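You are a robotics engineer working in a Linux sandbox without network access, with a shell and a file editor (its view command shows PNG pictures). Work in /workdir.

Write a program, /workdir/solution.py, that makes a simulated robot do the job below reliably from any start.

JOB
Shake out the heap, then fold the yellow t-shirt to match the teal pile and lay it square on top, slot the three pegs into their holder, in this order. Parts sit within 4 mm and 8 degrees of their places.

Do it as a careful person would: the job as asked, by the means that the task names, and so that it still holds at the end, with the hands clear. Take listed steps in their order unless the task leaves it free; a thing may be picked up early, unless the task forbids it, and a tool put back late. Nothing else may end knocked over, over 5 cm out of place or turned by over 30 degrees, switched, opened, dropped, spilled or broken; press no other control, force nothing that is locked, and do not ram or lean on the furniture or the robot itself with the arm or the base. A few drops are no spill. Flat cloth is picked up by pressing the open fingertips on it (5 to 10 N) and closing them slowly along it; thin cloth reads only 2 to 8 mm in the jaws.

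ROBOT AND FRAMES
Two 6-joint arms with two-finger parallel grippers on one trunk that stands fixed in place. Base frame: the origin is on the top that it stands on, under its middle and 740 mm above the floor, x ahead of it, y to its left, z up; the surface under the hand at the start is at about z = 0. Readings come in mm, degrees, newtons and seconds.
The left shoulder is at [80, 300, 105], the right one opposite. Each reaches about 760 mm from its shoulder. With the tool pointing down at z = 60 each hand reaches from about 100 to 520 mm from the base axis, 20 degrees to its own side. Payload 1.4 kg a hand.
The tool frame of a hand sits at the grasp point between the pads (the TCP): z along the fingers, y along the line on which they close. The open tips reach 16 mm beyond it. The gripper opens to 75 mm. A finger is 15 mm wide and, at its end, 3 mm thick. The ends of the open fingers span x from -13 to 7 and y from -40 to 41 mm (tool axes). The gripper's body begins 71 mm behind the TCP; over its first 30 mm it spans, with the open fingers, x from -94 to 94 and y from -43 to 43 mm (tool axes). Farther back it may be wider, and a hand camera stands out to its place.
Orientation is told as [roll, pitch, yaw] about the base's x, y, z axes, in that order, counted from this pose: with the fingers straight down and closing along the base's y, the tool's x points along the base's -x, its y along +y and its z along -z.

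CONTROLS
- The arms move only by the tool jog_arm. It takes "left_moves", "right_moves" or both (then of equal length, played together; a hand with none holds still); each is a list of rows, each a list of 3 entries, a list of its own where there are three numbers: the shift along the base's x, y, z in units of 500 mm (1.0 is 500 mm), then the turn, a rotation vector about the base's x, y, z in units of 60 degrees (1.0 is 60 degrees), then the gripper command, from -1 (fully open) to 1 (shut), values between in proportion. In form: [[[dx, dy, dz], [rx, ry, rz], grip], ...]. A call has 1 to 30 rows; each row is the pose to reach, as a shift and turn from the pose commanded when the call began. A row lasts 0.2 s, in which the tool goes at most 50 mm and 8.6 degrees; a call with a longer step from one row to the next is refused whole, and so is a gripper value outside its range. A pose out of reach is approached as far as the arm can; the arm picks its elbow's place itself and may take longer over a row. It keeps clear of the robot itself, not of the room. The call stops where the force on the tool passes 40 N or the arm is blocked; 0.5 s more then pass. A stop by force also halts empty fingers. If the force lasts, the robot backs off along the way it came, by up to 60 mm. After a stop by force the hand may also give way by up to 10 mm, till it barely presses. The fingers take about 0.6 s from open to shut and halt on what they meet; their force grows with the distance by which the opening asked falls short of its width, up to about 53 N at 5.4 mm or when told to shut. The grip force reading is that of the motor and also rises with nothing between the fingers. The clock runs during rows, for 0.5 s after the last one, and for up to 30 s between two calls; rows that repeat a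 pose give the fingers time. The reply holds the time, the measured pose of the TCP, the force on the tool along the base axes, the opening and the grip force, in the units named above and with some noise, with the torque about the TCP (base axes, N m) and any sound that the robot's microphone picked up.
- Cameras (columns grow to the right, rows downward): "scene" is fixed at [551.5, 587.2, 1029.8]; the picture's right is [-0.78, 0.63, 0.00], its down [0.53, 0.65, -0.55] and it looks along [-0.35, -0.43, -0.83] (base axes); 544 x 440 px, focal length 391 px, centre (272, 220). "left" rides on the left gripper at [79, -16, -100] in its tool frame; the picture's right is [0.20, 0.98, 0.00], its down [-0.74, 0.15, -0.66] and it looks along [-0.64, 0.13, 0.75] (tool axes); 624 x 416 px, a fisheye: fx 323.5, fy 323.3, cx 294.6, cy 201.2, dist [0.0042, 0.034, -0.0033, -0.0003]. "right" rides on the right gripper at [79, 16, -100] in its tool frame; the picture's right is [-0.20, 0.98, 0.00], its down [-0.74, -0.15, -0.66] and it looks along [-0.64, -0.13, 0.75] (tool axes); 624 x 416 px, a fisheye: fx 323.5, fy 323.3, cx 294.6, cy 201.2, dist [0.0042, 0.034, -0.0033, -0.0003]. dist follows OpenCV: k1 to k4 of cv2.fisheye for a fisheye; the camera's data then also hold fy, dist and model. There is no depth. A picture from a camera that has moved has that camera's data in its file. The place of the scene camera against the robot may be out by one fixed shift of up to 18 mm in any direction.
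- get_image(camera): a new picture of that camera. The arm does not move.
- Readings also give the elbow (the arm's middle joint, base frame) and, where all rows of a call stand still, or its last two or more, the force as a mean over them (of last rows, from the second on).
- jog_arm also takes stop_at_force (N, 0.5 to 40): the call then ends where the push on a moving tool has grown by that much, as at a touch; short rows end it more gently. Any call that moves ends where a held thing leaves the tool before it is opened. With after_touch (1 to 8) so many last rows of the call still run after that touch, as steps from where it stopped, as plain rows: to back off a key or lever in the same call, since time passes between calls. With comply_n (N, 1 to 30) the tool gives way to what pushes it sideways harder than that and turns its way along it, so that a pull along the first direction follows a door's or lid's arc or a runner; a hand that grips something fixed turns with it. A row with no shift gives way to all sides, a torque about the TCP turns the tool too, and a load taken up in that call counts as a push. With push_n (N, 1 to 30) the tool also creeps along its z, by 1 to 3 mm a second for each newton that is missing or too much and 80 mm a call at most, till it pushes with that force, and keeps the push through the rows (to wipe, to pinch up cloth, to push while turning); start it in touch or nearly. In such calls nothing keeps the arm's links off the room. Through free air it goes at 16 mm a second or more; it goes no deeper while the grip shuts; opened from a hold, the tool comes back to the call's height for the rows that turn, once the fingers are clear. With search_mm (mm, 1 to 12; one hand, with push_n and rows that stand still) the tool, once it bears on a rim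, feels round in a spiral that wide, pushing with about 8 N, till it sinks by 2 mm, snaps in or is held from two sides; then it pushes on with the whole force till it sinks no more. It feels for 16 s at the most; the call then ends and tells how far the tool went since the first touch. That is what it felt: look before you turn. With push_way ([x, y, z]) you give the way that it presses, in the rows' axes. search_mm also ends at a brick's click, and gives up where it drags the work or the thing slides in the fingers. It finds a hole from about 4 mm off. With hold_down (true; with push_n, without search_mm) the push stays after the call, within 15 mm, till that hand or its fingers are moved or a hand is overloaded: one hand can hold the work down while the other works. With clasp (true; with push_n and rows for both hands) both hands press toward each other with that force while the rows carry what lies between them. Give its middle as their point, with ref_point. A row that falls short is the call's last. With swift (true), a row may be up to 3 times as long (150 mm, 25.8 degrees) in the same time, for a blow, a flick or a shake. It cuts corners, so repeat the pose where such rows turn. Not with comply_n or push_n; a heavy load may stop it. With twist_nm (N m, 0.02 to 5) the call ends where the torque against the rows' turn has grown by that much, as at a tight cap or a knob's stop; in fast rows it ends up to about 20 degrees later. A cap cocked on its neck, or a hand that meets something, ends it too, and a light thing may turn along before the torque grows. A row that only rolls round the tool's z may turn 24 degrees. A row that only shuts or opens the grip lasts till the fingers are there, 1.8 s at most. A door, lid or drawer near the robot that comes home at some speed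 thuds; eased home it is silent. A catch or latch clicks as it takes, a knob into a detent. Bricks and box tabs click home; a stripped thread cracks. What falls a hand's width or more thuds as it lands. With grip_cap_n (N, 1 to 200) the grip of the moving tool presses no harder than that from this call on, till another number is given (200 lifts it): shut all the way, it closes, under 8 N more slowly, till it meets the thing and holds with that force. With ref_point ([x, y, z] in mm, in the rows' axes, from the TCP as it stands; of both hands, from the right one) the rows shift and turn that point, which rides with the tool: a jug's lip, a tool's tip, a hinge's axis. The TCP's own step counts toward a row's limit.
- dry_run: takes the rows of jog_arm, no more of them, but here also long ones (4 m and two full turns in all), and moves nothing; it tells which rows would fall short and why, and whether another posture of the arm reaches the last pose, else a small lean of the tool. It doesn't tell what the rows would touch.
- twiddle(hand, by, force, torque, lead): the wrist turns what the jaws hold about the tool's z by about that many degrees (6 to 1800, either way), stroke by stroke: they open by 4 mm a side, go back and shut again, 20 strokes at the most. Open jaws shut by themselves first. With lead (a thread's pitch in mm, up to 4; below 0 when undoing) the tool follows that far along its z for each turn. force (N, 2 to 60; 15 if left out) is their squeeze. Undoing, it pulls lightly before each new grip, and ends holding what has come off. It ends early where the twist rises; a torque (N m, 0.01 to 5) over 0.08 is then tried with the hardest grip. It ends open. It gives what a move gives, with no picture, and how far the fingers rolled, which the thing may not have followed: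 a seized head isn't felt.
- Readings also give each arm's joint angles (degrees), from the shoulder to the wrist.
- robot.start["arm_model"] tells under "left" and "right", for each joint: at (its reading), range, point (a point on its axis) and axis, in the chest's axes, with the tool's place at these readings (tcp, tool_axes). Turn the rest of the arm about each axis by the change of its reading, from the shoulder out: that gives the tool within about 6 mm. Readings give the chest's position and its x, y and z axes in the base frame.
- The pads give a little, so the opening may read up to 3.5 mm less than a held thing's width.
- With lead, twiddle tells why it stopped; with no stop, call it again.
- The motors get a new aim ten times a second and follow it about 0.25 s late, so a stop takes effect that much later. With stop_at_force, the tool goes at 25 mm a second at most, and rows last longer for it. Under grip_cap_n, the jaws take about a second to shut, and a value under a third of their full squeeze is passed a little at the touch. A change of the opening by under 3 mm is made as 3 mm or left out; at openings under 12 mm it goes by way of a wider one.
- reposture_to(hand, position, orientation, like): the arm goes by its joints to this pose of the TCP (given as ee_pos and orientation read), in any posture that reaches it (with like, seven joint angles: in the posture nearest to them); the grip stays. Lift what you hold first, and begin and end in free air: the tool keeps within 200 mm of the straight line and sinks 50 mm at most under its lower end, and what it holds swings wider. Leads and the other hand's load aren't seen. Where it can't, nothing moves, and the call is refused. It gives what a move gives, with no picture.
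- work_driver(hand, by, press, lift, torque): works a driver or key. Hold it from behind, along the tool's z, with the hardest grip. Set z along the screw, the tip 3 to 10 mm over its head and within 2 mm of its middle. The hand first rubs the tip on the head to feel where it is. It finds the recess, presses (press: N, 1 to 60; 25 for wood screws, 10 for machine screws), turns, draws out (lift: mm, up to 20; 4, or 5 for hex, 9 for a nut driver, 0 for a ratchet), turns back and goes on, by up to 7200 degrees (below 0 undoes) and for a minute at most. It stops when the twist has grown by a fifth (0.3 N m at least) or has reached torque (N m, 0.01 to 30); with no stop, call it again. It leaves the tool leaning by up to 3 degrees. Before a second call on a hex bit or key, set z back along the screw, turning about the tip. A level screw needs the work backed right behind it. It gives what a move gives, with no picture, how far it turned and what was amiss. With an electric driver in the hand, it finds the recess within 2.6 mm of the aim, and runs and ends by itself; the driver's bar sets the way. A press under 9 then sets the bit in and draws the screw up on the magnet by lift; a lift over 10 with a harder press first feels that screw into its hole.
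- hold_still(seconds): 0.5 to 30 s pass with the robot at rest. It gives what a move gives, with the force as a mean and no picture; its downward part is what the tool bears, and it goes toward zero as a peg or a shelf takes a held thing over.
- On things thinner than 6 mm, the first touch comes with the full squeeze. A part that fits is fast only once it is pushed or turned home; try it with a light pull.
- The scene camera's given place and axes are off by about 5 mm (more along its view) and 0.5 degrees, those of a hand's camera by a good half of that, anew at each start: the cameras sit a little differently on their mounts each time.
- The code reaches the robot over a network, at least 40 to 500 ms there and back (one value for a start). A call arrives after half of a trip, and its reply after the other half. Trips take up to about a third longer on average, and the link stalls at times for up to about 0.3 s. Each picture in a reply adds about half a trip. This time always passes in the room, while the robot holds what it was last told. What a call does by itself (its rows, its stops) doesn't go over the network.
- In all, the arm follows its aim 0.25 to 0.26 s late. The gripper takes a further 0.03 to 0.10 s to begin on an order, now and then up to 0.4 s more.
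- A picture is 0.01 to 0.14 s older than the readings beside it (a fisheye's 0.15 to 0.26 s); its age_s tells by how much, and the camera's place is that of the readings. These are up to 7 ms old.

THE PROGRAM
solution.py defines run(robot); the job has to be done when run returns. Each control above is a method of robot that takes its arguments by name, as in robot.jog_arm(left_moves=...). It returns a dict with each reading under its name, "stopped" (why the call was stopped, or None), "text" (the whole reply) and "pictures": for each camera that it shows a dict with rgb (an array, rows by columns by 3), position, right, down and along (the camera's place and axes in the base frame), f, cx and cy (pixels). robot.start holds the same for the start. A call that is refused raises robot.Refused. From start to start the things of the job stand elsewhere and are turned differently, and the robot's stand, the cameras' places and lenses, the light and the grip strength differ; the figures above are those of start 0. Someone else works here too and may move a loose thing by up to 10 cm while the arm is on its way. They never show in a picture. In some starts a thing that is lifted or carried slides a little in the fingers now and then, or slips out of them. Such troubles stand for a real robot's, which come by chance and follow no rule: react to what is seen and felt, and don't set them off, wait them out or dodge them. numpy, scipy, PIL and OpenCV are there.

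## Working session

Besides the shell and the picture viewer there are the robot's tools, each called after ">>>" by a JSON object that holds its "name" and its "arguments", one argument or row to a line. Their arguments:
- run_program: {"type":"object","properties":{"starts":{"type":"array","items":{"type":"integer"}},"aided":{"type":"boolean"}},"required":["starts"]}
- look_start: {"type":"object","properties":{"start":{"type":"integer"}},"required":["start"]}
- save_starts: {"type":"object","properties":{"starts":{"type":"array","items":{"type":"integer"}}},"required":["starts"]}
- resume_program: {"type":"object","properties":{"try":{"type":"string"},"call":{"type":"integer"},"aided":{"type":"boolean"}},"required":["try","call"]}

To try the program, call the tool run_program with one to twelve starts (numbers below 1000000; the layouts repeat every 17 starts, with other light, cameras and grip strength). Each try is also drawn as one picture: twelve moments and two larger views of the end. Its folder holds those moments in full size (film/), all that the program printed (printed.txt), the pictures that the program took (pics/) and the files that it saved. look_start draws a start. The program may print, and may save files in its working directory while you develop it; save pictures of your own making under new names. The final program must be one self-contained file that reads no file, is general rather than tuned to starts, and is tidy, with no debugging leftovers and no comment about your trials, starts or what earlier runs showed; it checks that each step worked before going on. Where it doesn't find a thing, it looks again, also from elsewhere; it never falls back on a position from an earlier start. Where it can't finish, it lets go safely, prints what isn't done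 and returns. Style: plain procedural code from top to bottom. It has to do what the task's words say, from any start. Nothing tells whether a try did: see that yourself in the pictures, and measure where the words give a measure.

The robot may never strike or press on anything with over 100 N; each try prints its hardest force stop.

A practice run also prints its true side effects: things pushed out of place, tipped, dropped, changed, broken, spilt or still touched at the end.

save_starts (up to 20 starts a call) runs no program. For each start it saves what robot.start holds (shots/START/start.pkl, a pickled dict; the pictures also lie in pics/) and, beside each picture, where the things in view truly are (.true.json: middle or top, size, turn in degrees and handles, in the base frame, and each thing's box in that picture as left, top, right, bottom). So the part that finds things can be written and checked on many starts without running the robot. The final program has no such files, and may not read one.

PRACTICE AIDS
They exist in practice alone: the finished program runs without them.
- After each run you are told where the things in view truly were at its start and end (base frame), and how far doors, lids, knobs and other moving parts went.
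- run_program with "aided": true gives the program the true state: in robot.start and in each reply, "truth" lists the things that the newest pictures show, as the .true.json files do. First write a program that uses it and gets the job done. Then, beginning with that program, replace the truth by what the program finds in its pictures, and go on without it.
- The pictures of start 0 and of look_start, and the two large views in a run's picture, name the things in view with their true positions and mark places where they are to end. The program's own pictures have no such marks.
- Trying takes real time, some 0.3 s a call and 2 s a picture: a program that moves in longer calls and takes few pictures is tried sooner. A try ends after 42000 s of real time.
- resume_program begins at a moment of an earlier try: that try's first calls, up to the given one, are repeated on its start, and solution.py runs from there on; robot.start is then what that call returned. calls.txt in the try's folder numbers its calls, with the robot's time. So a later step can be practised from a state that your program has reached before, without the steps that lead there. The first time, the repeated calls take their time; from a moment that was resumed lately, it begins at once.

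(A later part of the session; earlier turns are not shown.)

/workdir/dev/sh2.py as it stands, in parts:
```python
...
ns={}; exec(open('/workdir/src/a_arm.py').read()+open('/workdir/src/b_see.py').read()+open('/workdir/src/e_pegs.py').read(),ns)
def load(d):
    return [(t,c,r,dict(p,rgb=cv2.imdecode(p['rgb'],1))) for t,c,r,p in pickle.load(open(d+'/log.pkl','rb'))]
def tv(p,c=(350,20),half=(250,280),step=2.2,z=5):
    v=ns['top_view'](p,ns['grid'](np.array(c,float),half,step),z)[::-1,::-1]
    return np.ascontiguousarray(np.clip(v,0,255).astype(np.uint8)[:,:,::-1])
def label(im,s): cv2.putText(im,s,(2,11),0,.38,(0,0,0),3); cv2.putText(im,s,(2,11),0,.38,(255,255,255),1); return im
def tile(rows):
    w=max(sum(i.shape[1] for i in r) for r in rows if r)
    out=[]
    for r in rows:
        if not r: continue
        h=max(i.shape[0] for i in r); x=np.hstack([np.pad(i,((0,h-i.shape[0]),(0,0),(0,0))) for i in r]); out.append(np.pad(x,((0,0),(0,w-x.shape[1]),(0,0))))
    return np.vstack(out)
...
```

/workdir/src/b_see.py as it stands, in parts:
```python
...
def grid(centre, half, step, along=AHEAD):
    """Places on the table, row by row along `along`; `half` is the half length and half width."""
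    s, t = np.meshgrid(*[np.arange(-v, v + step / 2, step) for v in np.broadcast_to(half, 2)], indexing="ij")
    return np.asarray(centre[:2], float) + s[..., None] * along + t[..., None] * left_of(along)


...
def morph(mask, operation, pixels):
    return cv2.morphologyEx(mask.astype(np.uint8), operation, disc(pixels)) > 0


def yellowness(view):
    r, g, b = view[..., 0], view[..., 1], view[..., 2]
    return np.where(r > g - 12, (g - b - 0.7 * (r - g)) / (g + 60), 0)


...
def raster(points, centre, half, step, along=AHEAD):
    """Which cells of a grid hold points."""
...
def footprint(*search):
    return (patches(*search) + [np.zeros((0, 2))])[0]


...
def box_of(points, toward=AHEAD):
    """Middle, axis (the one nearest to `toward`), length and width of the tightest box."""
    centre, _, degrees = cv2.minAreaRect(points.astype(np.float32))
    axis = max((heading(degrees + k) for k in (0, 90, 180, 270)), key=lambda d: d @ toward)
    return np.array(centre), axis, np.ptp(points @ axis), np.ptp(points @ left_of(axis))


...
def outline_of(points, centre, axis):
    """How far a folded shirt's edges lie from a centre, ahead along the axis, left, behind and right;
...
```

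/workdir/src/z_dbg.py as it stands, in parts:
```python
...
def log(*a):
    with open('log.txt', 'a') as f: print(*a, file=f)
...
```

```bash
cd /workdir; cat dev/stk2.py dev/seq.py; cat /tmp/hs.py; ls runs | tail -14; cat src/fake.py
```

```text
# stk2.py out runs... : stack with pile outline (blue) and yellow mask outline (magenta)
import sys; sys.path.insert(0,'/workdir/dev')
from sh2 import *
ims=[]
for d in sys.argv[2:]:
    L=load(d); Pp=None
    for t,c,r,p in L:
        if t.endswith('stack.see_pile') and c=='right': Pp=p
        if 'stack_fault' in t:
            ctr0=np.array(Pp['position'][:2]); P=ns['footprint'](Pp,ns['teal'],(280,-430),330,2,(38,)); ctr,u=ns['box_of'](P)[:2]; v=ns['left_of'](u); st=.75; n=199.5*st
            im=tv(p,ctr,(n,n),st,58)
            px=lambda P:np.int32(np.round(200-(np.array(P)[...,:2]-ctr)/st))[...,::-1].copy()
            Y=ns['footprint'](p,ns['yellow'],ctr,200,2,(58,))
            for Q,col in ((P,(255,0,0)),(Y,(255,0,255))):
                m=np.uint8(ns['raster'](Q,ctr,200,2)); G=ns['grid'](ctr,200,2)
                for k in cv2.findContours(m,cv2.RETR_EXTERNAL,cv2.CHAIN_APPROX_NONE)[0]: cv2.polylines(im,[px(G[k[:,0,1],k[:,0,0]])],True,col,1)
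            ims.append(label(im,'%s #%d'%(d.split('start')[-1],r['n'])))
cv2.imwrite(sys.argv[1],tile([ims[i:i+4] for i in range(0,len(ims),4)]))
# seq.py out runs... : scene views of the shake-outs after undo with truth corners and chosen pinches
import sys; sys.path.insert(0,'/workdir/dev')
from sh2 import *
rows=[]; st=2.7; c=np.array([350,20.]); half=(260,330)
for d in sys.argv[2:]:
    L=load(d); T=open(d+'/log.txt').read(); row=[]
    k=[i for i,e in enumerate(L) if e[0].endswith('undo')][0]
    E=[e for e in L[k:] if e[1]=='scene' and re.search(r'shake_out.see_shirt',e[0])]+[L[-1]]
    for j,(t,cm,r,p) in enumerate(E):
        im=tv(p,c,half,st,5); px=lambda P:tuple(int(v) for v in ((np.array(half)-(np.array(P[:2])-c))/st)[::-1])
        y=[k for k in r['truth'] or [] if 'yellow' in k['name']]
        if y:
            for i,q in enumerate(y[0]['own_corners']): cv2.circle(im,px(q),3,(0,0,255) if i<2 else (255,0,0),-1)
        seg=T.split('TRUTH #%d '%r['n'])[-1]; seg=seg.split('TRUTH #%d '%E[j+1][2]['n'])[0] if j+1<len(E) else ''
        for h,x,yy in re.findall(r'refine (\w+) \[ *(-?\d+)\. +(-?\d+)\.',seg): cv2.circle(im,px((float(x),float(yy))),6,(0,160,0),2)
        f=re.search(r'fit ([\d.]+) width (\d+)',seg); w=re.search(r'WAY (\w+)|(lay_in_lane|lay_crosswise)',seg); sp=re.findall(r'span (\d+)',seg)
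        row.append(label(im,'%s #%d %s %s %s %s'%(d.split('start')[-1],r['n'],f[1]+'/'+f[2] if f else '',(w[1] or w[2][4:]) if w else '',sp[-1] if sp else '','SLIP' if 'SETBACK' in seg else '')))
    rows.append(row)
cv2.imwrite(sys.argv[1],tile(rows))
import sys; sys.path.insert(0,'/workdir/dev')
from sh2 import *
globals().update({k:v for k,v in ns.items() if not k.startswith('__') and k not in('load','tile','label')})
F=pickle.load(open('/tmp/frames.pkl','rb')); ims=[]
def cand(P,sg):
    A=tip_of(P,unit([.6,sg])); near=nearby(P,A,350); B=tip_of(near,unit([-1,.4*sg]))
    e=unit(B-A); inn=left_of(e)*sg; d=np.linalg.norm(B-A)
    s=(P-A)@e; t=(P-A)@inn
    prof=np.array([t[abs(s-k)<4].min() for k in np.linspace(.1,.9,15)*d])
    return A,B,d,abs(prof).mean(),prof.mean()
for name,n,prev,P,C,im in F:
    if prev!='ends': continue
    o=[]; px=lambda Q:tuple(int(v) for v in ((np.array([260,330])-(np.array(Q[:2])-[350,20]))/2.7)[::-1])
    for sg in (1,-1):
        A,B,d,rough,m=cand(P,sg); err=min(max(np.linalg.norm(A-C[i]),np.linalg.norm(B-C[1-i])) for i in(0,1))
        o.append('d %3.0f rough %4.1f mean %4.0f err %3.0f'%(d,rough,m,err)); cv2.line(im,px(A),px(B),(0,160,0) if sg>0 else (255,0,0),2)
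    for q in C[:2]: cv2.circle(im,px(q),3,(0,0,255),-1)
    print(name.ljust(3),n,*o,sep='   '); ims.append(label(im,'%s #%d'%(name,n)))
cv2.imwrite('/tmp/h.png',tile([ims[i:i+8] for i in range(0,len(ims),8)]))
032_start6
032_start9
033_start0
033_start1
033_start10
033_start11
033_start15
033_start2
033_start3
033_start4
033_start6
033_start7
033_start8
033_start9
import pickle, json, numpy as np, sys, os, cv2, time
from scipy.spatial.transform import Rotation as Rot
sys.path.insert(0,'/workdir/dev'); import cam
class Refused(Exception): pass
def sym(pts,x0,y0): return np.array([(x0+s,y0+t) for t,s in pts]+[(x0+s,y0-t) for t,s in pts[::-1]],float)
FLAT=[(160,0),(160,262),(205,258),(242,338),(135,395),(55,428),(0,410)]
def rect(c,yaw,l,w):
    u=np.array([np.cos(np.radians(yaw)),np.sin(np.radians(yaw))]); v=np.array([-u[1],u[0]])
    return np.array([np.array(c[:2])+u*a*l/2+v*b*w/2 for a,b in((1,1),(1,-1),(-1,-1),(-1,1))])
class Fake:
    Refused=Refused
    def __init__(s,i,ns):
        s.ns=ns; s.start=pickle.load(open(f'/workdir/shots/{i}/start.pkl','rb'))
        s.T=s.start['truth']=json.load(open(f'/workdir/shots/{i}/pics/000_scene.true.json'))['things']
        s.r=dict(s.start); s.r['text']=''; s.bad=[]; s.stage='heap'; s.drag=np.zeros(2); s.hook(); s.shut=False; s.gap=[]
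        t=[t for t in s.T if 'teal' in t['name']][0]; s.pile=np.array(t['centre'][:2]); s.yaw=t['yaw']-90
        s.mount={}
        for h in('left','right'):
            p,R=s.pose(h); c=s.start['pictures'][h]; s.mount[h]={k:R.T@(np.array(c[k])-(p if k=='position' else 0)) for k in('position','right','down','along')}
        dice=np.random.default_rng(i); s.err={k:u+dice.normal(size=len(u))*sd for k,(u,sd) in ns['ERRORS'].items()}
    def pose(s,h): return np.array(s.r[h+'_ee_pos']),Rot.from_euler('xyz',s.r[h+'_orientation'],degrees=True).as_matrix()@np.diag([-1.,1,-1])
    def shirt(s):
        V=s.ns['V']; sk=s.ns['state'].get('skew',0); y=8*sk; k=s.stage
        if k=='heap': return np.array([t for t in s.T if 'yellow' in t['name']][0]['corners'])[:,:2]+s.drag,0,2
        if k=='s1': return sym([(158,0),(158,250),(200,240),(245,315)],240,y),0,2
        if k=='cross': return sym(FLAT,0,0)@np.array([[0,1],[-1,0]])+[310,24],0,2
        y=0; hx=V.get('hemx',160); P=sym(FLAT,0,0); T=lambda P: P@s.ns['turn'](s.ns['UP'],sk)[:2,:2].T+s.ns['lane'](0)
        if k=='flat':
            if not hasattr(s,'spread'): P[:,1]=np.clip(P[:,1],-205,205)
            return T(P),0,2
        sg=1 if V.get('order',['left'])[0]=='left' else -1; P[:,1]=y+sg*np.minimum(sg*(P[:,1]-y),94)
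        if k=='f1': return T(P),0,3
        P[:,1]=np.clip(P[:,1],y-94,y+94)
        if k=='f2': return T(P),0,3
        if k=='half': return T(rect((80,0),0,220,178)),0,5
        return rect(s.pile,s.yaw,226,188),52,0
    def hook(s):
        import inspect
        def wrap(name,after):
            f=s.ns[name]
            def g(*a,**k):
                r=f(*a,**k); after([x.function for x in inspect.stack(0)]); return r
            s.ns[name]=g
        def lg(names):
            if 'take' in names: return
            if 'take_heap' in names: s.drag=s.drag+s.ns['pose'](list(s.ns['state']['grip'])[-1])[0][:2]-list(s.ns['state']['grip'].values())[-1]['p']
            for n,k in dict(shake_and_lay='s1',lay_crosswise='cross',lay_in_lane='flat',fold_side='f2' if s.stage=='f1' else 'f1',fold_in_half='half',stack='on',draw_out='s1').items():
                if n in names: s.stage=k
        wrap('let_go',lg)
        s.ns['slot_pegs']=lambda:None; s.ns['neckline']=lambda *a: (3 if s.stage in('half','on') else 0 if s.stage!='s1' or s.ns['V']['A'] else 3,None)
    def jog_arm(s,swift=False,**kw):
        r=dict(s.r); n=0; TIP=s.ns['TIP']; tr={}
        for h in('left','right'):
            v=kw.get(h+'_moves'); p0,R0=s.pose(h); tr[h]=[(p0+R0@TIP,R0)]*30
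            if not v: continue
            assert 1<=len(v)<=30 and n in(0,len(v)); n=len(v); pl,Rl=p0,R0
            for j,(d,w,g) in enumerate(v):
                p=p0+np.array(d)*500; R=Rot.from_rotvec(np.array(w)*60,degrees=True).as_matrix()@R0
                k=3 if swift else 1
                assert np.linalg.norm(p-pl)<=50*k and np.degrees(Rot.from_matrix(R@Rl.T).magnitude())<=8.6*k,(h,p,pl,np.degrees(Rot.from_matrix(R@Rl.T).magnitude()))
                q=s.ns['joints'](h,p+R@TIP,R)
                if (q<[-148,-88,24,-88,-88,-118]).any() or (q>[173,118,175,88,88,118]).any() or min(q[2]-127,q[2]+.35*q[3]-150)>0: s.bad.append((r['time_s'],h,p.round().tolist(),q.round().tolist()))
                if h=='right' and kw.get('push_n') and g<0 and (s.stage in('half','on')) and 'push_board' in [x.function for x in __import__('inspect').stack(0)]:
                    d=(p[:2]-s.pile)[1]
                    if abs(d)<114: s.pile=s.pile+[0,d-np.sign(d)*114]
                pl,Rl=p,R; tr[h][j]=(p+R@TIP,R)
            r[h+'_ee_pos']=p.round(2).tolist(); r[h+'_orientation']=Rot.from_matrix(R@np.diag([-1.,1,-1])).as_euler('xyz',degrees=True).round(2).tolist()
            r[h+'_grip_width']=max(4.9 if s.stage=='half' else 3.9,(1-g)*37.5)
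        B=[s.ns['balls'](h,np.array([s.ns['joints'](h,*a) for a in tr[h][:n]])) for h in('left','right')]; RAD=s.ns['RADII']
        g=s.ns['gap'](*B).min(); pole=min((np.linalg.norm(b[...,:2],axis=-1)-RAD).min() for b in B); low=min((b[:,:-1,2]-RAD[:-1]).min() for b in B)
        if g<28 or pole<48 or low<2: s.gap.append((r['time_s'],round(g),round(pole),round(low)))
        shut=min(r['left_grip_width'],r['right_grip_width'])<4
        s.shut=shut
        r['time_s']=round(r['time_s']+n*.2+.7,1); s.r=r
        return r
    def get_image(s,camera):
        c={k:(np.array(v) if isinstance(v,list) else v) for k,v in s.start['pictures'][camera].items()}
        if camera!='scene':
            p,R=s.pose(camera)
            for k,v in s.mount[camera].items(): c[k]=R@v+(p if k=='position' else 0)
        n=s.ns; read=dict(c); eye=np.array(c['position'],float); eff=np.eye(6)
        if camera!='scene': eff=np.vstack([n['twists'](camera,p+R@n['TIP'],R,eye),np.kron(np.eye(2),R.T)])
        tw=s.err[camera]@eff; c=dict(c,position=eye+tw[:3],**{k:n['turn_by'](tw[3:])@c[k] for k in('right','down','along')})
        im=np.zeros_like(c['rgb']); im[:]=(150,105,70); P,z,lay=s.shirt()
        def draw(P,z,col):
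            Q=np.concatenate([np.linspace(a,b,30) for a,b in zip(P,np.roll(P,-1,0))])
            cv2.fillPoly(im,[np.clip(cam.project(c,np.c_[Q,np.full(len(Q),z)]),-2e3,2e3).astype(np.int32)],col)
        if z==0:
            for k in(2,6,12,18,24)[:lay]: draw(P,k,(235,190,60))
        for k in(8,20,30,40,50): draw(rect(s.pile,s.yaw,225,185),k,(70,160,165))
        t=[t for t in s.T if 'holder' in t['name']][0]; draw(rect(t['centre'],t['yaw'],94,100),16,(70,130,90))
        if z: draw(P,z+10,(235,190,60))
        c=dict(read,rgb=im); s.r=dict(s.r,time_s=round(s.r['time_s']+.4,1))
        return {'pictures':{camera:c},'truth':s.T}
    def report(s):
        n=s.ns; tool=n['tool']; out=[]
        uses=[((490,220,3),tool(0)),((490,-20,12),tool(0,(10,-10))),((180,-140,3),tool(0)),((550,75,3),tool(-35,(20,-15))),((165,75,20),tool(-145,(15,-15))),((320,70,3),tool(0,(0,-35))),((345,-420,66),tool(10,(25,-70)))]
        for h in('left','right'):
            for p,R in uses:
                p=np.array(p,float)
                if h=='right':
                    M=np.diag([1,-1,1]); p=M@p; R=M@R@M
                    if p[1]>400: p,R=np.array([370,-560,66.]),tool(-90)
                out.append((s.err[h]-n['state']['errors'][h])[:7]@n['twists'](h,p,R,p)[:,:3])
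        print('calibration errors',' '.join(str(o.round().astype(int)) for o in out)); s.out=np.array(out)
    def hold_still(s,seconds): return s.r
if __name__=='__main__':
    import warnings; warnings.simplefilter('ignore')
    os.makedirs('/tmp/fk',exist_ok=True); os.chdir('/tmp/fk'); os.system('rm -f *.jpg')
    for i in sys.argv[1:]:
        ns={}; exec(compile(open('/workdir/solution.py').read(),'/workdir/solution.py','exec'),ns); t=time.time()
        open('log.txt','w'); f=Fake(int(i),ns); ns['V']['A']=int(i)%17 in (0,2,3,5,6,7,9,10,11,14); ns['run'](f); f.report(); print('END',i,f.r['time_s'],'cpu %.0f'%(time.time()-t),'bad',list({b[0]:b for b in f.bad}.values())[:12],'gap',f.gap,flush=True); os.system('grep -E "SETBACK|STOP" log.txt|head -3')
```

```bash
cd /workdir; for s in 0 9 11 4 8 6 10 15 1 3 7 2; do d=runs/033_start$s; echo "== $s"; grep -E "pile hand|  stack |STACK|FOLD|FAULT|TRIAL" $d/log.txt | cut -c1-230; done
```

```text
== 0
  pile hand [ 274.95 -362.  ] [1.   0.05] 219.73 179.98
  FOLD [201.  19.] 7.8 215.0 172.0 larger [-4. -8.] out [1. 3. 7. 2.] fill 0.92
  pile hand [ 277.45 -359.73] [1.   0.04] 219.23 179.09
  TRIAL [5.3, 4.6]
  stack {'left': (array([247.,  72.]), array([ 339., -309.]), 5.3), 'right': (array([254., -29.]), array([ 332., -414.]), 4.6)} span 101.0 hang 147 aside -4.0
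  STACK beyond [ 4. -5. -6.  9.] turn 0.0 teal []
  FOLD [ 283. -370.] 2.6 220.0 190.0 larger [ 0. 11.] out [3. 2. 9. 9.] fill 0.88
  FAULT 0.61
== 9
  pile hand [ 283.02 -441.69] [ 1.   -0.06] 217.51 177.68
  FOLD [204.  -3.] 2.7 222.0 196.0 larger [ 5. 18.] out [ 1.  2. 10.  2.] fill 0.89
  pile hand [ 265.38 -450.95] [ 1.   -0.05] 218.61 178.46
  TRIAL [4.3, 6.1]
  stack {'left': (array([255.,  53.]), array([ 328., -390.]), 4.3), 'right': (array([246., -69.]), array([ 311., -515.]), 6.1)} span 122.0 hang 147 aside 1.0
  STACK beyond [ 8.  8. 11. 15.] turn -2.0 teal []
  FOLD [ 264. -457.] -5.0 236.0 209.0 larger [17. 31.] out [1. 3. 6. 8.] fill 0.89
  FAULT 1.15
== 11
  pile hand [ 278.8  -453.23] [0.98 0.19] 219.84 178.84
  FOLD [201. -14.] -1.5 215.0 178.0 larger [-5. -0.] out [1. 2. 9. 1.] fill 0.93
  pile hand [ 260.64 -460.46] [0.99 0.16] 218.32 179.19
  TRIAL [6.6, 7.2]
  stack {'left': (array([246.,  37.]), array([ 303., -397.]), 6.6), 'right': (array([230., -65.]), array([ 310., -505.]), 7.2)} span 104.0 hang 135 aside 2.0
  STACK beyond [ 4. -0.  2. 10.] turn 1.0 teal []
  FOLD [ 260. -466.] 10.0 234.0 189.0 larger [16. 10.] out [ 5.  1. 15.  1.] fill 0.87
  FAULT 1.01
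== 4
  pile hand [ 283.82 -471.03] [1.   0.08] 220.45 180.09
  FOLD [223. -25.] -0.0 222.0 186.0 larger [2. 6.] out [2. 0. 8. 2.] fill 0.93
  pile hand [ 255.81 -472.19] [1.   0.06] 218.7 178.9
  TRIAL [4.2, 5.0]
  stack {'left': (array([265.,  42.]), array([ 307., -399.]), 4.2), 'right': (array([264., -88.]), array([ 304., -533.]), 5.0)} span 130.0 hang 143 aside 3.0
  STACK beyond [-0.  5. 10.  9.] turn 0.0 teal []
  FOLD [ 255. -476.] 3.7 233.0 198.0 larger [14. 19.] out [6. 2. 4. 5.] fill 0.88
  FAULT 0.57
== 8
  pile hand [ 269.73 -474.02] [0.99 0.1 ] 214.44 179.92
  FOLD [199.   5.] -5.4 219.0 181.0 larger [5. 1.] out [ 1.  2. 11.  2.] fill 0.92
  pile hand [ 284.35 -461.67] [0.99 0.12] 215.32 179.11
  TRIAL [6.5, 6.8]
  stack {'left': (array([263.,  51.]), array([ 346., -396.]), 6.5), 'right': (array([245., -48.]), array([ 348., -502.]), 6.8)} span 101.0 hang 155 aside 5.0
  STACK beyond [10. 15. -6.  9.] turn -2.0 teal []
  FOLD [ 291. -458.] 5.1 220.0 202.0 larger [ 5. 22.] out [2. 1. 8. 1.] fill 0.93
  FAULT 0.72
== 6
  pile hand [ 271.75 -460.74] [ 1.   -0.05] 219.91 179.12
  FOLD [193. -10.] -0.8 226.0 180.0 larger [6. 1.] out [ 2.  2. 10.  4.] fill 0.9
  pile hand [ 297.98 -482.35] [ 1.   -0.04] 218.02 178.65
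  TRIAL [4.0, 6.1]
  stack {'left': (array([234.,  45.]), array([ 358., -430.]), 4.0), 'right': (array([238., -73.]), array([ 341., -552.]), 6.1)} span 119.0 hang 146 aside -6.0
  STACK beyond [ 9.  5. 13. 21.] turn 1.0 teal []
  FOLD [ 300. -493.] -1.4 240.0 219.0 larger [22. 40.] out [ 7.  5.  3. 10.] fill 0.82
  FAULT 1.62
== 10
  pile hand [ 271.98 -486.5 ] [ 1.   -0.02] 216.37 178.29
  FOLD [213.  -1.] -4.2 213.0 197.0 larger [-4. 19.] out [2. 2. 7. 1.] fill 0.92
  pile hand [ 283.52 -487.07] [1. 0.] 216.0 176.0
  TRIAL [5.3, 5.0]
  stack {'left': (array([258.,  70.]), array([ 338., -410.]), 5.3), 'right': (array([250., -59.]), array([ 327., -543.]), 5.0)} span 129.0 hang 137 aside 10.0
  STACK beyond [-8. 18. 15. 10.] turn -1.0 teal []
  FOLD [ 277. -482.] -0.6 231.0 208.0 larger [15. 32.] out [8. 2. 7. 2.] fill 0.9
  FAULT 1.18
== 15
  pile hand [ 274.7  -492.16] [ 1. -0.] 216.0 178.0
  FOLD [231.  -3.] 0.0 208.0 170.0 larger [-8. -8.] out [0. 0. 6. 4.] fill 0.94
  pile hand [ 291.64 -490.52] [ 1. -0.] 216.0 176.0
  TRIAL [5.8, 4.8]
  stack {'left': (array([276.,  62.]), array([ 353., -425.]), 5.8), 'right': (array([279., -57.]), array([ 342., -548.]), 4.8)} span 119.0 hang 141 aside 4.0
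  STACK beyond [ 4.  2. -5.  2.] turn -2.0 teal []
  FOLD [ 299. -493.] -1.9 216.0 189.0 larger [-0. 13.] out [3. 2. 5. 5.] fill 0.9
  FAULT 0.54
== 1
  pile hand [ 269.32 -481.4 ] [1.   0.08] 215.82 177.02
  FOLD [225.  -7.] -1.1 221.0 168.0 larger [ 5. -9.] out [ 1.  4. 15.  3.] fill 0.88
  pile hand [ 277.   -488.15] [0.99 0.12] 217.37 177.76
  TRIAL [6.4, 5.5]
  stack {'left': (array([287.,  39.]), array([ 343., -428.]), 6.4), 'right': (array([281., -49.]), array([ 343., -521.]), 5.5)} span 89.0 hang 159 aside 5.0
  STACK beyond [  4.   4.  -6. -19.] turn -0.0 teal [[ -14. -163.   -4.   18.]]
  FOLD [ 282. -480.] 6.5 214.0 171.0 larger [-3. -7.] out [3. 2. 5. 7.] fill 0.89
  FAULT 1.32
== 3
  pile hand [ 291.   -496.71] [1.   0.04] 216.46 175.61
  FOLD [209.   6.] -4.1 218.0 197.0 larger [ 2. 22.] out [3. 2. 5. 9.] fill 0.89
  pile hand [ 277. -505.] [ 1. -0.] 216.0 176.0
  TRIAL [6.0, 8.4]
  stack {'left': (array([255.,  50.]), array([ 342., -458.]), 6.0), 'right': (array([265., -54.]), array([ 331., -567.]), 8.4)} span 105.0 hang 150 aside -7.0
  STACK beyond [ 14.   6. -14.  14.] turn 2.0 teal []
  FOLD [ 280. -511.] 2.0 245.0 201.0 larger [29. 25.] out [ 3.  1. 31.  5.] fill 0.82
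  FAULT 2.05
== 7
  pile hand [ 294.58 -510.53] [ 1.   -0.06] 219.99 179.61
  FOLD [207. -22.] -0.0 228.0 190.0 larger [ 8. 10.] out [ 0.  2. 12.  4.] fill 0.91
  pile hand [ 268.62 -505.07] [ 1.   -0.02] 218.78 178.04
  TRIAL [6.5, 6.8]
  stack {'left': (array([262.,  31.]), array([ 334., -452.]), 6.5), 'right': (array([253., -70.]), array([ 321., -557.]), 6.8)} span 101.0 hang 155 aside 2.0
  STACK beyond [ 6. 12. 15. 12.] turn 1.0 teal []
  FOLD [ 268. -504.] -0.7 240.0 208.0 larger [21. 30.] out [5. 6. 4. 2.] fill 0.88
  FAULT 1.1
== 2
  pile hand [ 291.51 -505.97] [ 1.   -0.02] 219.06 177.88
  FOLD [213.  -7.] 3.7 218.0 187.0 larger [-1.  9.] out [3. 2. 7. 1.] fill 0.92
  pile hand [ 279. -517.] [ 1. -0.] 218.0 178.0
  TRIAL [5.4, 7.4]
  stack {'left': (array([258.,  64.]), array([ 343., -446.]), 5.4), 'right': (array([267., -64.]), array([ 332., -578.]), 7.4)} span 128.0 hang 149 aside 5.0
  STACK beyond [ 13.  25.  -2. -11.] turn 0.0 teal []
  FOLD [ 287. -500.] 0.0 228.0 194.0 larger [10. 16.] out [3. 2. 6. 2.] fill 0.92
  FAULT 1.13
```

```bash
cd /workdir; for s in 2 7; do d=runs/033_start$s; echo "== $s"; awk '/  stack \{/{f=1} f{print} /FAULT/{exit}' $d/log.txt | cut -c1-210; done
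```

```text
== 2
  stack {'left': (array([258.,  64.]), array([ 343., -446.]), 5.4), 'right': (array([267., -64.]), array([ 332., -578.]), 7.4)} span 128.0 hang 149 aside 5.0
#159 fold_and_stack.stack.carry t 300.3 wall 4328  
    left [228.6  14.8 222.8] err [ 1.  4. -2.] [-59.5, -30.4, 5.1] F [-1.7, 1.0, -2.3] w 5.2
    right [ 236.1 -117.1  224.6] err [1. 1. 0.] [31.1, -26.7, -1.2] F [-1.4, -0.6, -3.4] w 7.3
#160 fold_and_stack.stack.carry t 305.1 wall 4549  
    left [ 220.2 -442.6  228.7] err [-1. -5.  0.] [-109.9, -38.5, 13.8] F [-2.4, 6.4, -0.5] w 5.0
    right [ 208.7 -565.9  224.7] err [-1.  4.  0.] [-22.4, -30.6, 1.9] F [1.4, 0.4, 1.6] w 5.0
  TRUTH #161 {'centre': [210.0, -506.0, 196.0], 'corners': [[274.0, -421.0, 239.0], [160.0, -431.0, 130.0], [136.0, -578.0, 127.0], [272.0, -556.0, 246.0]], 'top_z': 276.0, 'own_corners': [[179.0, -535.0, 123.0
  TRUTH pile [284.0, -519.0, 39.0] 90.0
#162 fold_and_stack.stack.carry t 309.1 wall 4754  
    left [ 341.7 -428.9   74.4] err [-2. -0.  3.] [-88.6, -5.2, 19.6] F [-1.6, -0.8, -1.0] w 5.0
    right [ 331.3 -567.5   67.4] err [-1. -6.  0.] [10.0, -7.0, -1.0] F [-3.8, 3.4, -0.3] w 4.9
#163 fold_and_stack.stack.let_go t 311.3 wall 4860  
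    left [ 328.4 -383.9  136.7] err [ 2.  1. -7.] [-88.1, -4.4, 19.7] F [3.4, -6.1, -0.2] w 23.0
#164 fold_and_stack.stack.carry t 312.3 wall 4902  
    right [ 332.9 -576.2   66.6] err [ 1.  2. -0.] [9.3, -6.6, -1.4] F [-3.6, 5.1, -1.3] w 4.9
#165 fold_and_stack.stack.let_go t 314.6 wall 4978  
    right [ 337.4 -622.8  127.2] err [ 2.  0. -1.] [-0.2, -14.9, -2.2] F [-2.4, 2.9, -2.1] w 22.9
  fly [-40, -28, -28, -20, -20]
#166 fold_and_stack.stack.fly t 316.9 wall 4989  
    left [330.7 149.3 157.6] err [ 1. -1.  8.] [-1.9, -13.0, 1.4] F [3.3, -2.1, 1.7] w 23.0
  fly [-40, -28, -28, -20, -20]
#167 fold_and_stack.stack_fault.see_folded t 319.0 wall 4995  
    right [ 355.8 -537.6  340.4] err [-1.  2. -1.] [-37.6, 29.2, 53.2] F [-0.4, -0.1, -1.8] w 12.9
#168 fold_and_stack.stack_fault.see_folded t 320.0 wall 4998  
    right [ 355.8 -537.6  340.5] err [ 0. -0.  0.] [-37.6, 29.2, 53.2] F [-0.8, -0.1, -1.8] w 12.9
  STACK beyond [ 13.  25.  -2. -11.] turn 0.0 teal []
  FOLD [ 287. -500.] 0.0 228.0 194.0 larger [10. 16.] out [3. 2. 6. 2.] fill 0.92
  FAULT 1.13
== 7
  stack {'left': (array([262.,  31.]), array([ 334., -452.]), 6.5), 'right': (array([253., -70.]), array([ 321., -557.]), 6.8)} span 101.0 hang 155 aside 2.0
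#174 fold_and_stack.stack.carry t 259.2 wall 4865  
    left [231.9 -17.  227.1] err [ 2.  0. -3.] [-63.0, -33.5, 3.3] F [-2.6, 0.8, -3.2] w 6.5
    right [ 220.7 -119.5  229.6] err [ 1. -1. -0.] [30.3, -29.3, -4.1] F [-1.5, 0.6, -2.3] w 6.8
#175 fold_and_stack.stack.carry t 263.8 wall 5060  
    left [ 207.4 -443.8  236.1] err [-1. -3.  2.] [-107.6, -32.7, 11.5] F [-2.4, 6.8, -0.8] w 6.3
    right [ 194.2 -542.6  229.5] err [-0.  3. -0.] [-42.7, -29.6, 5.5] F [-0.1, -0.6, 1.7] w 6.7
  TRUTH #176 {'centre': [198.0, -497.0, 188.0], 'corners': [[258.0, -418.0, 231.0], [160.0, -417.0, 100.0], [104.0, -563.0, 158.0], [265.0, -535.0, 249.0]], 'top_z': 279.0, 'own_corners': [[158.0, -532.0, 109.0
  TRUTH pile [281.0, -501.0, 39.0] 88.0
#177 fold_and_stack.stack.carry t 267.5 wall 5238  
    left [ 332.8 -432.    75.4] err [-2. -0.  4.] [-91.8, -3.9, 19.1] F [-4.2, 7.6, 1.6] w 6.3
    right [ 320.  -540.7   69.2] err [-1. -4.  2.] [10.6, -4.5, -1.1] F [-1.9, 2.2, 0.3] w 6.5
#178 fold_and_stack.stack.let_go t 269.5 wall 5336  
    left [ 318.9 -387.4  142.3] err [ 1.  0. -2.] [-91.8, -3.5, 18.7] F [3.1, -6.8, -1.6] w 24.3
#179 fold_and_stack.stack.carry t 270.4 wall 5382  
    right [ 320.6 -552.5   67.6] err [-0.  4.  1.] [9.5, -3.7, -1.7] F [-3.4, 5.5, -0.5] w 6.5
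#180 fold_and_stack.stack.let_go t 272.5 wall 5450  
    right [ 321.3 -600.2  126.2] err [ 1. -1. -3.] [-1.7, -12.3, -2.6] F [-0.1, 1.2, -1.7] w 24.5
  fly [-40, -28, -28, -20, -20]
#181 fold_and_stack.stack.fly t 274.5 wall 5456  
    left [330.4 152.2 148.9] err [ 0.  2. -1.] [-0.7, -16.5, 0.7] F [2.1, -1.9, 1.8] w 24.3
  fly [-40, -28, -28, -20, -20]
#182 fold_and_stack.stack_fault.see_folded t 276.4 wall 5462  
    right [ 345.3 -529.2  340.6] err [-0. -1. -0.] [-39.9, 31.2, 52.9] F [2.6, 0.0, 2.2] w 13.5
#183 fold_and_stack.stack_fault.see_folded t 277.2 wall 5464  
    right [ 345.3 -529.2  340.6] err [0. 0. 0.] [-39.9, 31.2, 52.9] F [2.1, 0.1, 2.7] w 13.5
  STACK beyond [ 6. 12. 15. 12.] turn 1.0 teal []
  FOLD [ 268. -504.] -0.7 240.0 208.0 larger [21. 30.] out [5. 6. 4. 2.] fill 0.88
  FAULT 1.1
```

```bash
cd /workdir; cat > dev/fin.py <<'E'
import sys; sys.path.insert(0,'/workdir/dev')
from sh2 import *
for d in sys.argv[1:]:
    L=load(d); k=[i for i,e in enumerate(L) if 'stack_fault' in e[0]]
    if not k: continue
    hang=[e for e in L[:k[0]] if e[1]=='scene' and e[0].endswith('stack')]
    e=[e for e in L[k[0]:] if e[1]=='scene'][0]; out=[]
    for e in hang[-1:]+[e]:
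        T=e[2]['truth']; y=[t for t in T if 'yellow' in t['name']][0]; p=[t for t in T if 'teal' in t['name'] and t['centre'][2]>30] or P0
        P0=p; p=p[0]; u=ns['heading'](p['yaw']-90); v=ns['left_of'](u); C=(np.array(y['corners'])[:,:2]-p['centre'][:2])@np.c_[u,v]
        out.append('centre %s box s %4.0f %4.0f t %4.0f %4.0f mid %s'%(((np.array(y['centre'][:2])-p['centre'][:2])@np.c_[u,v]).round(),C[:,0].min(),C[:,0].max(),C[:,1].min(),C[:,1].max(),C.mean(0).round()))
    print(d[5:].ljust(12),p['centre'][:2],p['yaw'],' | '.join(out))
E
python dev/fin.py runs/033_start{0,9,11,4,8,6,10,15,1,3,7,2}; python - <<'E'
import pickle
L=pickle.load(open('/workdir/runs/033_start0/log.pkl','rb'))
print([ (t) for t in L[-1][2]['truth'] if 'yellow' in t['name'] or 'teal' in t['name']])
E
```

```text
033_start0   [282.0, -361.0] 92.0 centre [-81.  -0.] box s -147  -19 t  -98   75 mid [-80.  -2.] | centre [14. -6.] box s  -85  108 t -104   80 mid [10. -8.]
033_start9   [278.0, -443.0] 88.0 centre [-79.   3.] box s -168   -7 t  -63   96 mid [-75.  21.] | centre [ 8. -5.] box s  -85  104 t -104  101 mid [7. 1.]
033_start11  [274.0, -459.0] 100.0 centre [-78.  14.] box s -164  -11 t  -54   97 mid [-80.  22.] | centre [ 9. -3.] box s  -91   99 t  -95   87 mid [ 4. -3.]
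033_start4   [277.0, -469.0] 95.0 centre [-89.   5.] box s -191  -24 t  -63   87 mid [-93.  19.] | centre [ 6. -1.] box s -118  107 t  -88   97 mid [-6. -4.]
033_start8   [284.0, -476.0] 95.0 centre [-87.  16.] box s -159  -23 t  -66  103 mid [-83.  24.] | centre [16. 10.] box s  -86  115 t  -76  100 mid [15. 13.]
033_start6   [287.0, -481.0] 87.0 centre [-80.  -4.] box s -178  -29 t  -86   75 mid [-93.  -4.] | centre [ -3. -12.] box s -118  107 t -133   79 mid [ -1. -16.]
033_start10  [284.0, -491.0] 89.0 centre [-83.  14.] box s -162  -18 t  -80  106 mid [-81.  22.] | centre [5. 6.] box s -101   96 t  -86  103 mid [-1.  8.]
033_start15  [290.0, -496.0] 89.0 centre [-79.  13.] box s -151  -13 t  -68   95 mid [-76.  15.] | centre [17.  4.] box s  -84  109 t  -92   86 mid [15.  1.]
033_start1   [275.0, -494.0] 96.0 centre [-90.  13.] box s -188  -19 t  -89   85 mid [-110.    4.] | centre [18.  7.] box s  -90  116 t  -64   93 mid [11. 13.]
033_start3   [282.0, -498.0] 91.0 centre [-68.  -5.] box s -149   -8 t  -75   83 mid [-67.   7.] | centre [32. -5.] box s  -60  117 t -102   92 mid [29. -3.]
033_start7   [281.0, -501.0] 88.0 centre [-83.   1.] box s -175  -15 t  -68   82 mid [-85.  15.] | centre [16.  7.] box s  -90  124 t -102  102 mid [17.  8.]
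033_start2   [284.0, -519.0] 90.0 centre [-74.  13.] box s -148  -10 t  -59   98 mid [-74.  22.] | centre [27. 16.] box s  -79  114 t  -77  113 mid [19. 20.]
[{'name': 'yellow t-shirt', 'centre': [320.0, 84.0, 10.0], 'corners': [[248.0, 262.0, 2.0], [186.0, -84.0, 9.0], [523.0, -56.0, 2.0], [526.0, 245.0, 2.0]], 'top_z': 39.0, 'own_corners': [[517.0, -27.0, 6.0], [529.0, 235.0, 2.0], [284.0, 229.0, 1.0], [191.0, -72.0, 1.0]], 'lies_open': 0.67, 'neck': [291.0, 81.0, 2.0]}, {'name': 'folded teal t-shirt', 'centre': [282.0, -361.0, 39.0], 'size': [189.0, 229.0, 21.0], 'yaw': 92.0, 'tilt': 0, 'foot_top_z': [29.0, 50.0]}, {'name': 'folded teal t-shirt', 'centre': [283.0, -365.0, 18.0], 'size': [189.0, 229.0, 21.0], 'yaw': 90.0, 'tilt': 0, 'foot_top_z': [6.0, 30.0]}]
```

```bash
cd /workdir; cat > /tmp/dy.py <<'E'
import sys; sys.path.insert(0,'/workdir/dev')
from sh2 import *
globals().update({k:v for k,v in ns.items() if not k.startswith('__') and k not in('load','tile','label')})
S=pickle.load(open('/tmp/stacks.pkl','rb'))
def mk(th):
    def deep(view,step):
        cloth=yellowness(view)>th
        white=(view[...,:2].min(-1)>246)&~cloth
        narrow=white&~morph(morph(white,cv2.MORPH_OPEN,24/step),cv2.MORPH_DILATE,16/step)
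        return cloth|(narrow&morph(cloth,cv2.MORPH_DILATE,20/step))
    return deep
ims=[]
for d,Pp,p,P in S:
    ctr,u=box_of(P)[:2]; st=.75; n=199.5*st; im=tv(p,ctr,(n,n),st,58)
    px=lambda Q:np.int32(np.round(200-(np.array(Q)[...,:2]-ctr)/st))[...,::-1].copy()
    o=[]
    for th,col in ((None,(255,0,0)),(.11,(0,0,0)),(.165,(255,0,255))):
        Q=P if th is None else footprint(p,mk(th),ctr,200,2,(58,))
        m=np.uint8(raster(Q,ctr,200,2)); G=grid(ctr,200,2)
        for k in cv2.findContours(m,cv2.RETR_EXTERNAL,cv2.CHAIN_APPROX_NONE)[0]: cv2.polylines(im,[px(G[k[:,0,1],k[:,0,0]])],True,col,1)
        if th:
            b=box_of(Q,u); o.append('%s %3.0f %3.0f out %s'%((outline_of(Q,ctr,u)[0]-outline_of(P,ctr,u)[0]).round(),b[2],b[3],outline_of(Q,b[0],b[1])[1].round()))
    print(d[-12:],*o,sep='  | '); ims.append(label(im,d[-8:]))
cv2.imwrite('/tmp/dy.png',tile([ims[i:i+4] for i in range(0,len(ims),4)]))
E
python /tmp/dy.py
```

```text
s/033_start0  | [ 4. -5. -6.  9.] 220 190 out [3. 2. 9. 9.]  | [  3.  -8. -11.   9.] 216 186 out [ 2.  2. 12.  9.]
s/033_start1  | [  4.   4.  -5. -18.] 214 171 out [3. 2. 5. 7.]  | [  4.   2. -20. -19.] 201 170 out [1. 4. 6. 8.]
/033_start10  | [-6. 19. 14. 11.] 231 208 out [8. 2. 5. 2.]  | [-10.  18.   8.   4.] 219 204 out [ 2.  2. 11.  7.]
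/033_start11  | [ 3. -0.  2. 11.] 235 189 out [ 5.  1. 15.  1.]  | [-0. -2. -0.  8.] 223 183 out [ 2.  3. 12.  2.]
/033_start15  | [ 4.  3. -5.  3.] 217 189 out [3. 1. 6. 5.]  | [ 4.  1. -7. -3.] 212 182 out [0. 2. 6. 8.]
s/033_start2  | [ 13.  25.  -2. -11.] 228 194 out [3. 2. 6. 2.]  | [ 11.  25.  -4. -13.] 224 194 out [2. 2. 6. 4.]
s/033_start3  | [ 15.   5. -13.  15.] 215 201 out [4. 2. 3. 5.]  | [ 15.   3. -13.  13.] 216 197 out [3. 2. 4. 3.]
s/033_start4  | [-0.  6. 10. 10.] 232 198 out [5. 2. 4. 5.]  | [-2.  4.  5.  4.] 221 195 out [2. 2. 7. 9.]
s/033_start6  | [ 8.  5. 13. 21.] 238 220 out [ 4.  7.  3. 11.]  | [-13.  -1.  12.  22.] 212 215 out [ 4. 10.  7.  2.]
s/033_start7  | [ 7. 13. 14. 12.] 238 208 out [4. 4. 4. 4.]  | [ 4. 11. -2.  4.] 222 201 out [3. 2. 7. 6.]
s/033_start8  | [11. 15. -6. 10.] 222 202 out [2. 1. 9. 1.]  | [  9.  14.  -6. -10.] 219 195 out [ 3.  1.  8. 13.]
s/033_start9  | [ 8.  9. 11. 14.] 236 210 out [1. 3. 6. 9.]  | [-1.  8.  7. 15.] 224 210 out [5. 6. 5. 7.]
s/032_start0  | [-11.  10.   1.  15.] 212 211 out [7. 2. 7. 8.]  | [-11.   7.  -3.  14.] 207 208 out [7. 2. 7. 7.]
s/032_start2  | [11. 19. -4. -1.] 230 204 out [4. 2. 8. 8.]  | [11. 17. -4. -3.] 226 201 out [5. 6. 4. 3.]
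s/032_start3  | [ 9.  1.  3. 14.] 233 205 out [6. 7. 7. 5.]  | [ 5. -1.  1. 13.] 224 202 out [5. 8. 6. 9.]
s/032_start4  | [-21.   6.   5.  23.] 219 215 out [16.  3.  6.  6.]  | [-21.   0.  -0.  22.] 213 212 out [10. 10. 11.  1.]
s/032_start5  | [ 7. 10.  2.  0.] 226 200 out [ 4.  2.  6. 12.]  | [ 3. 10. -4. -5.] 219 184 out [ 2.  2. 11.  2.]
s/032_start9  | [14.  6. 11. 25.] 240 219 out [1. 8. 5. 6.]  | [14.  5.  9. 24.] 238 220 out [3. 6. 2. 8.]
/032_start11  | [-25.  16.  12.  27.] 211 238 out [ 2.  5. 14. 11.]  | [-25.  14.  10.  26.] 208 233 out [ 3.  3. 14. 10.]
/032_start12  | [ 9. 10.  3. -0.] 229 194 out [ 2.  1.  9. 10.]  | [ 8. 10.  0. -3.] 227 192 out [ 2.  1. 11. 11.]
/032_start13  | [ 13.   3. -18.  -3.] 222 190 out [ 1. 13. 13.  3.]  | [ 13.   1. -22.  -5.] 214 188 out [ 1. 13. 12.  5.]
/032_start14  | [ 9. 17.  7. 12.] 238 214 out [4. 2. 9. 9.]  | [ 1. 15.  4. 11.] 222 209 out [3. 7. 6. 4.]
```

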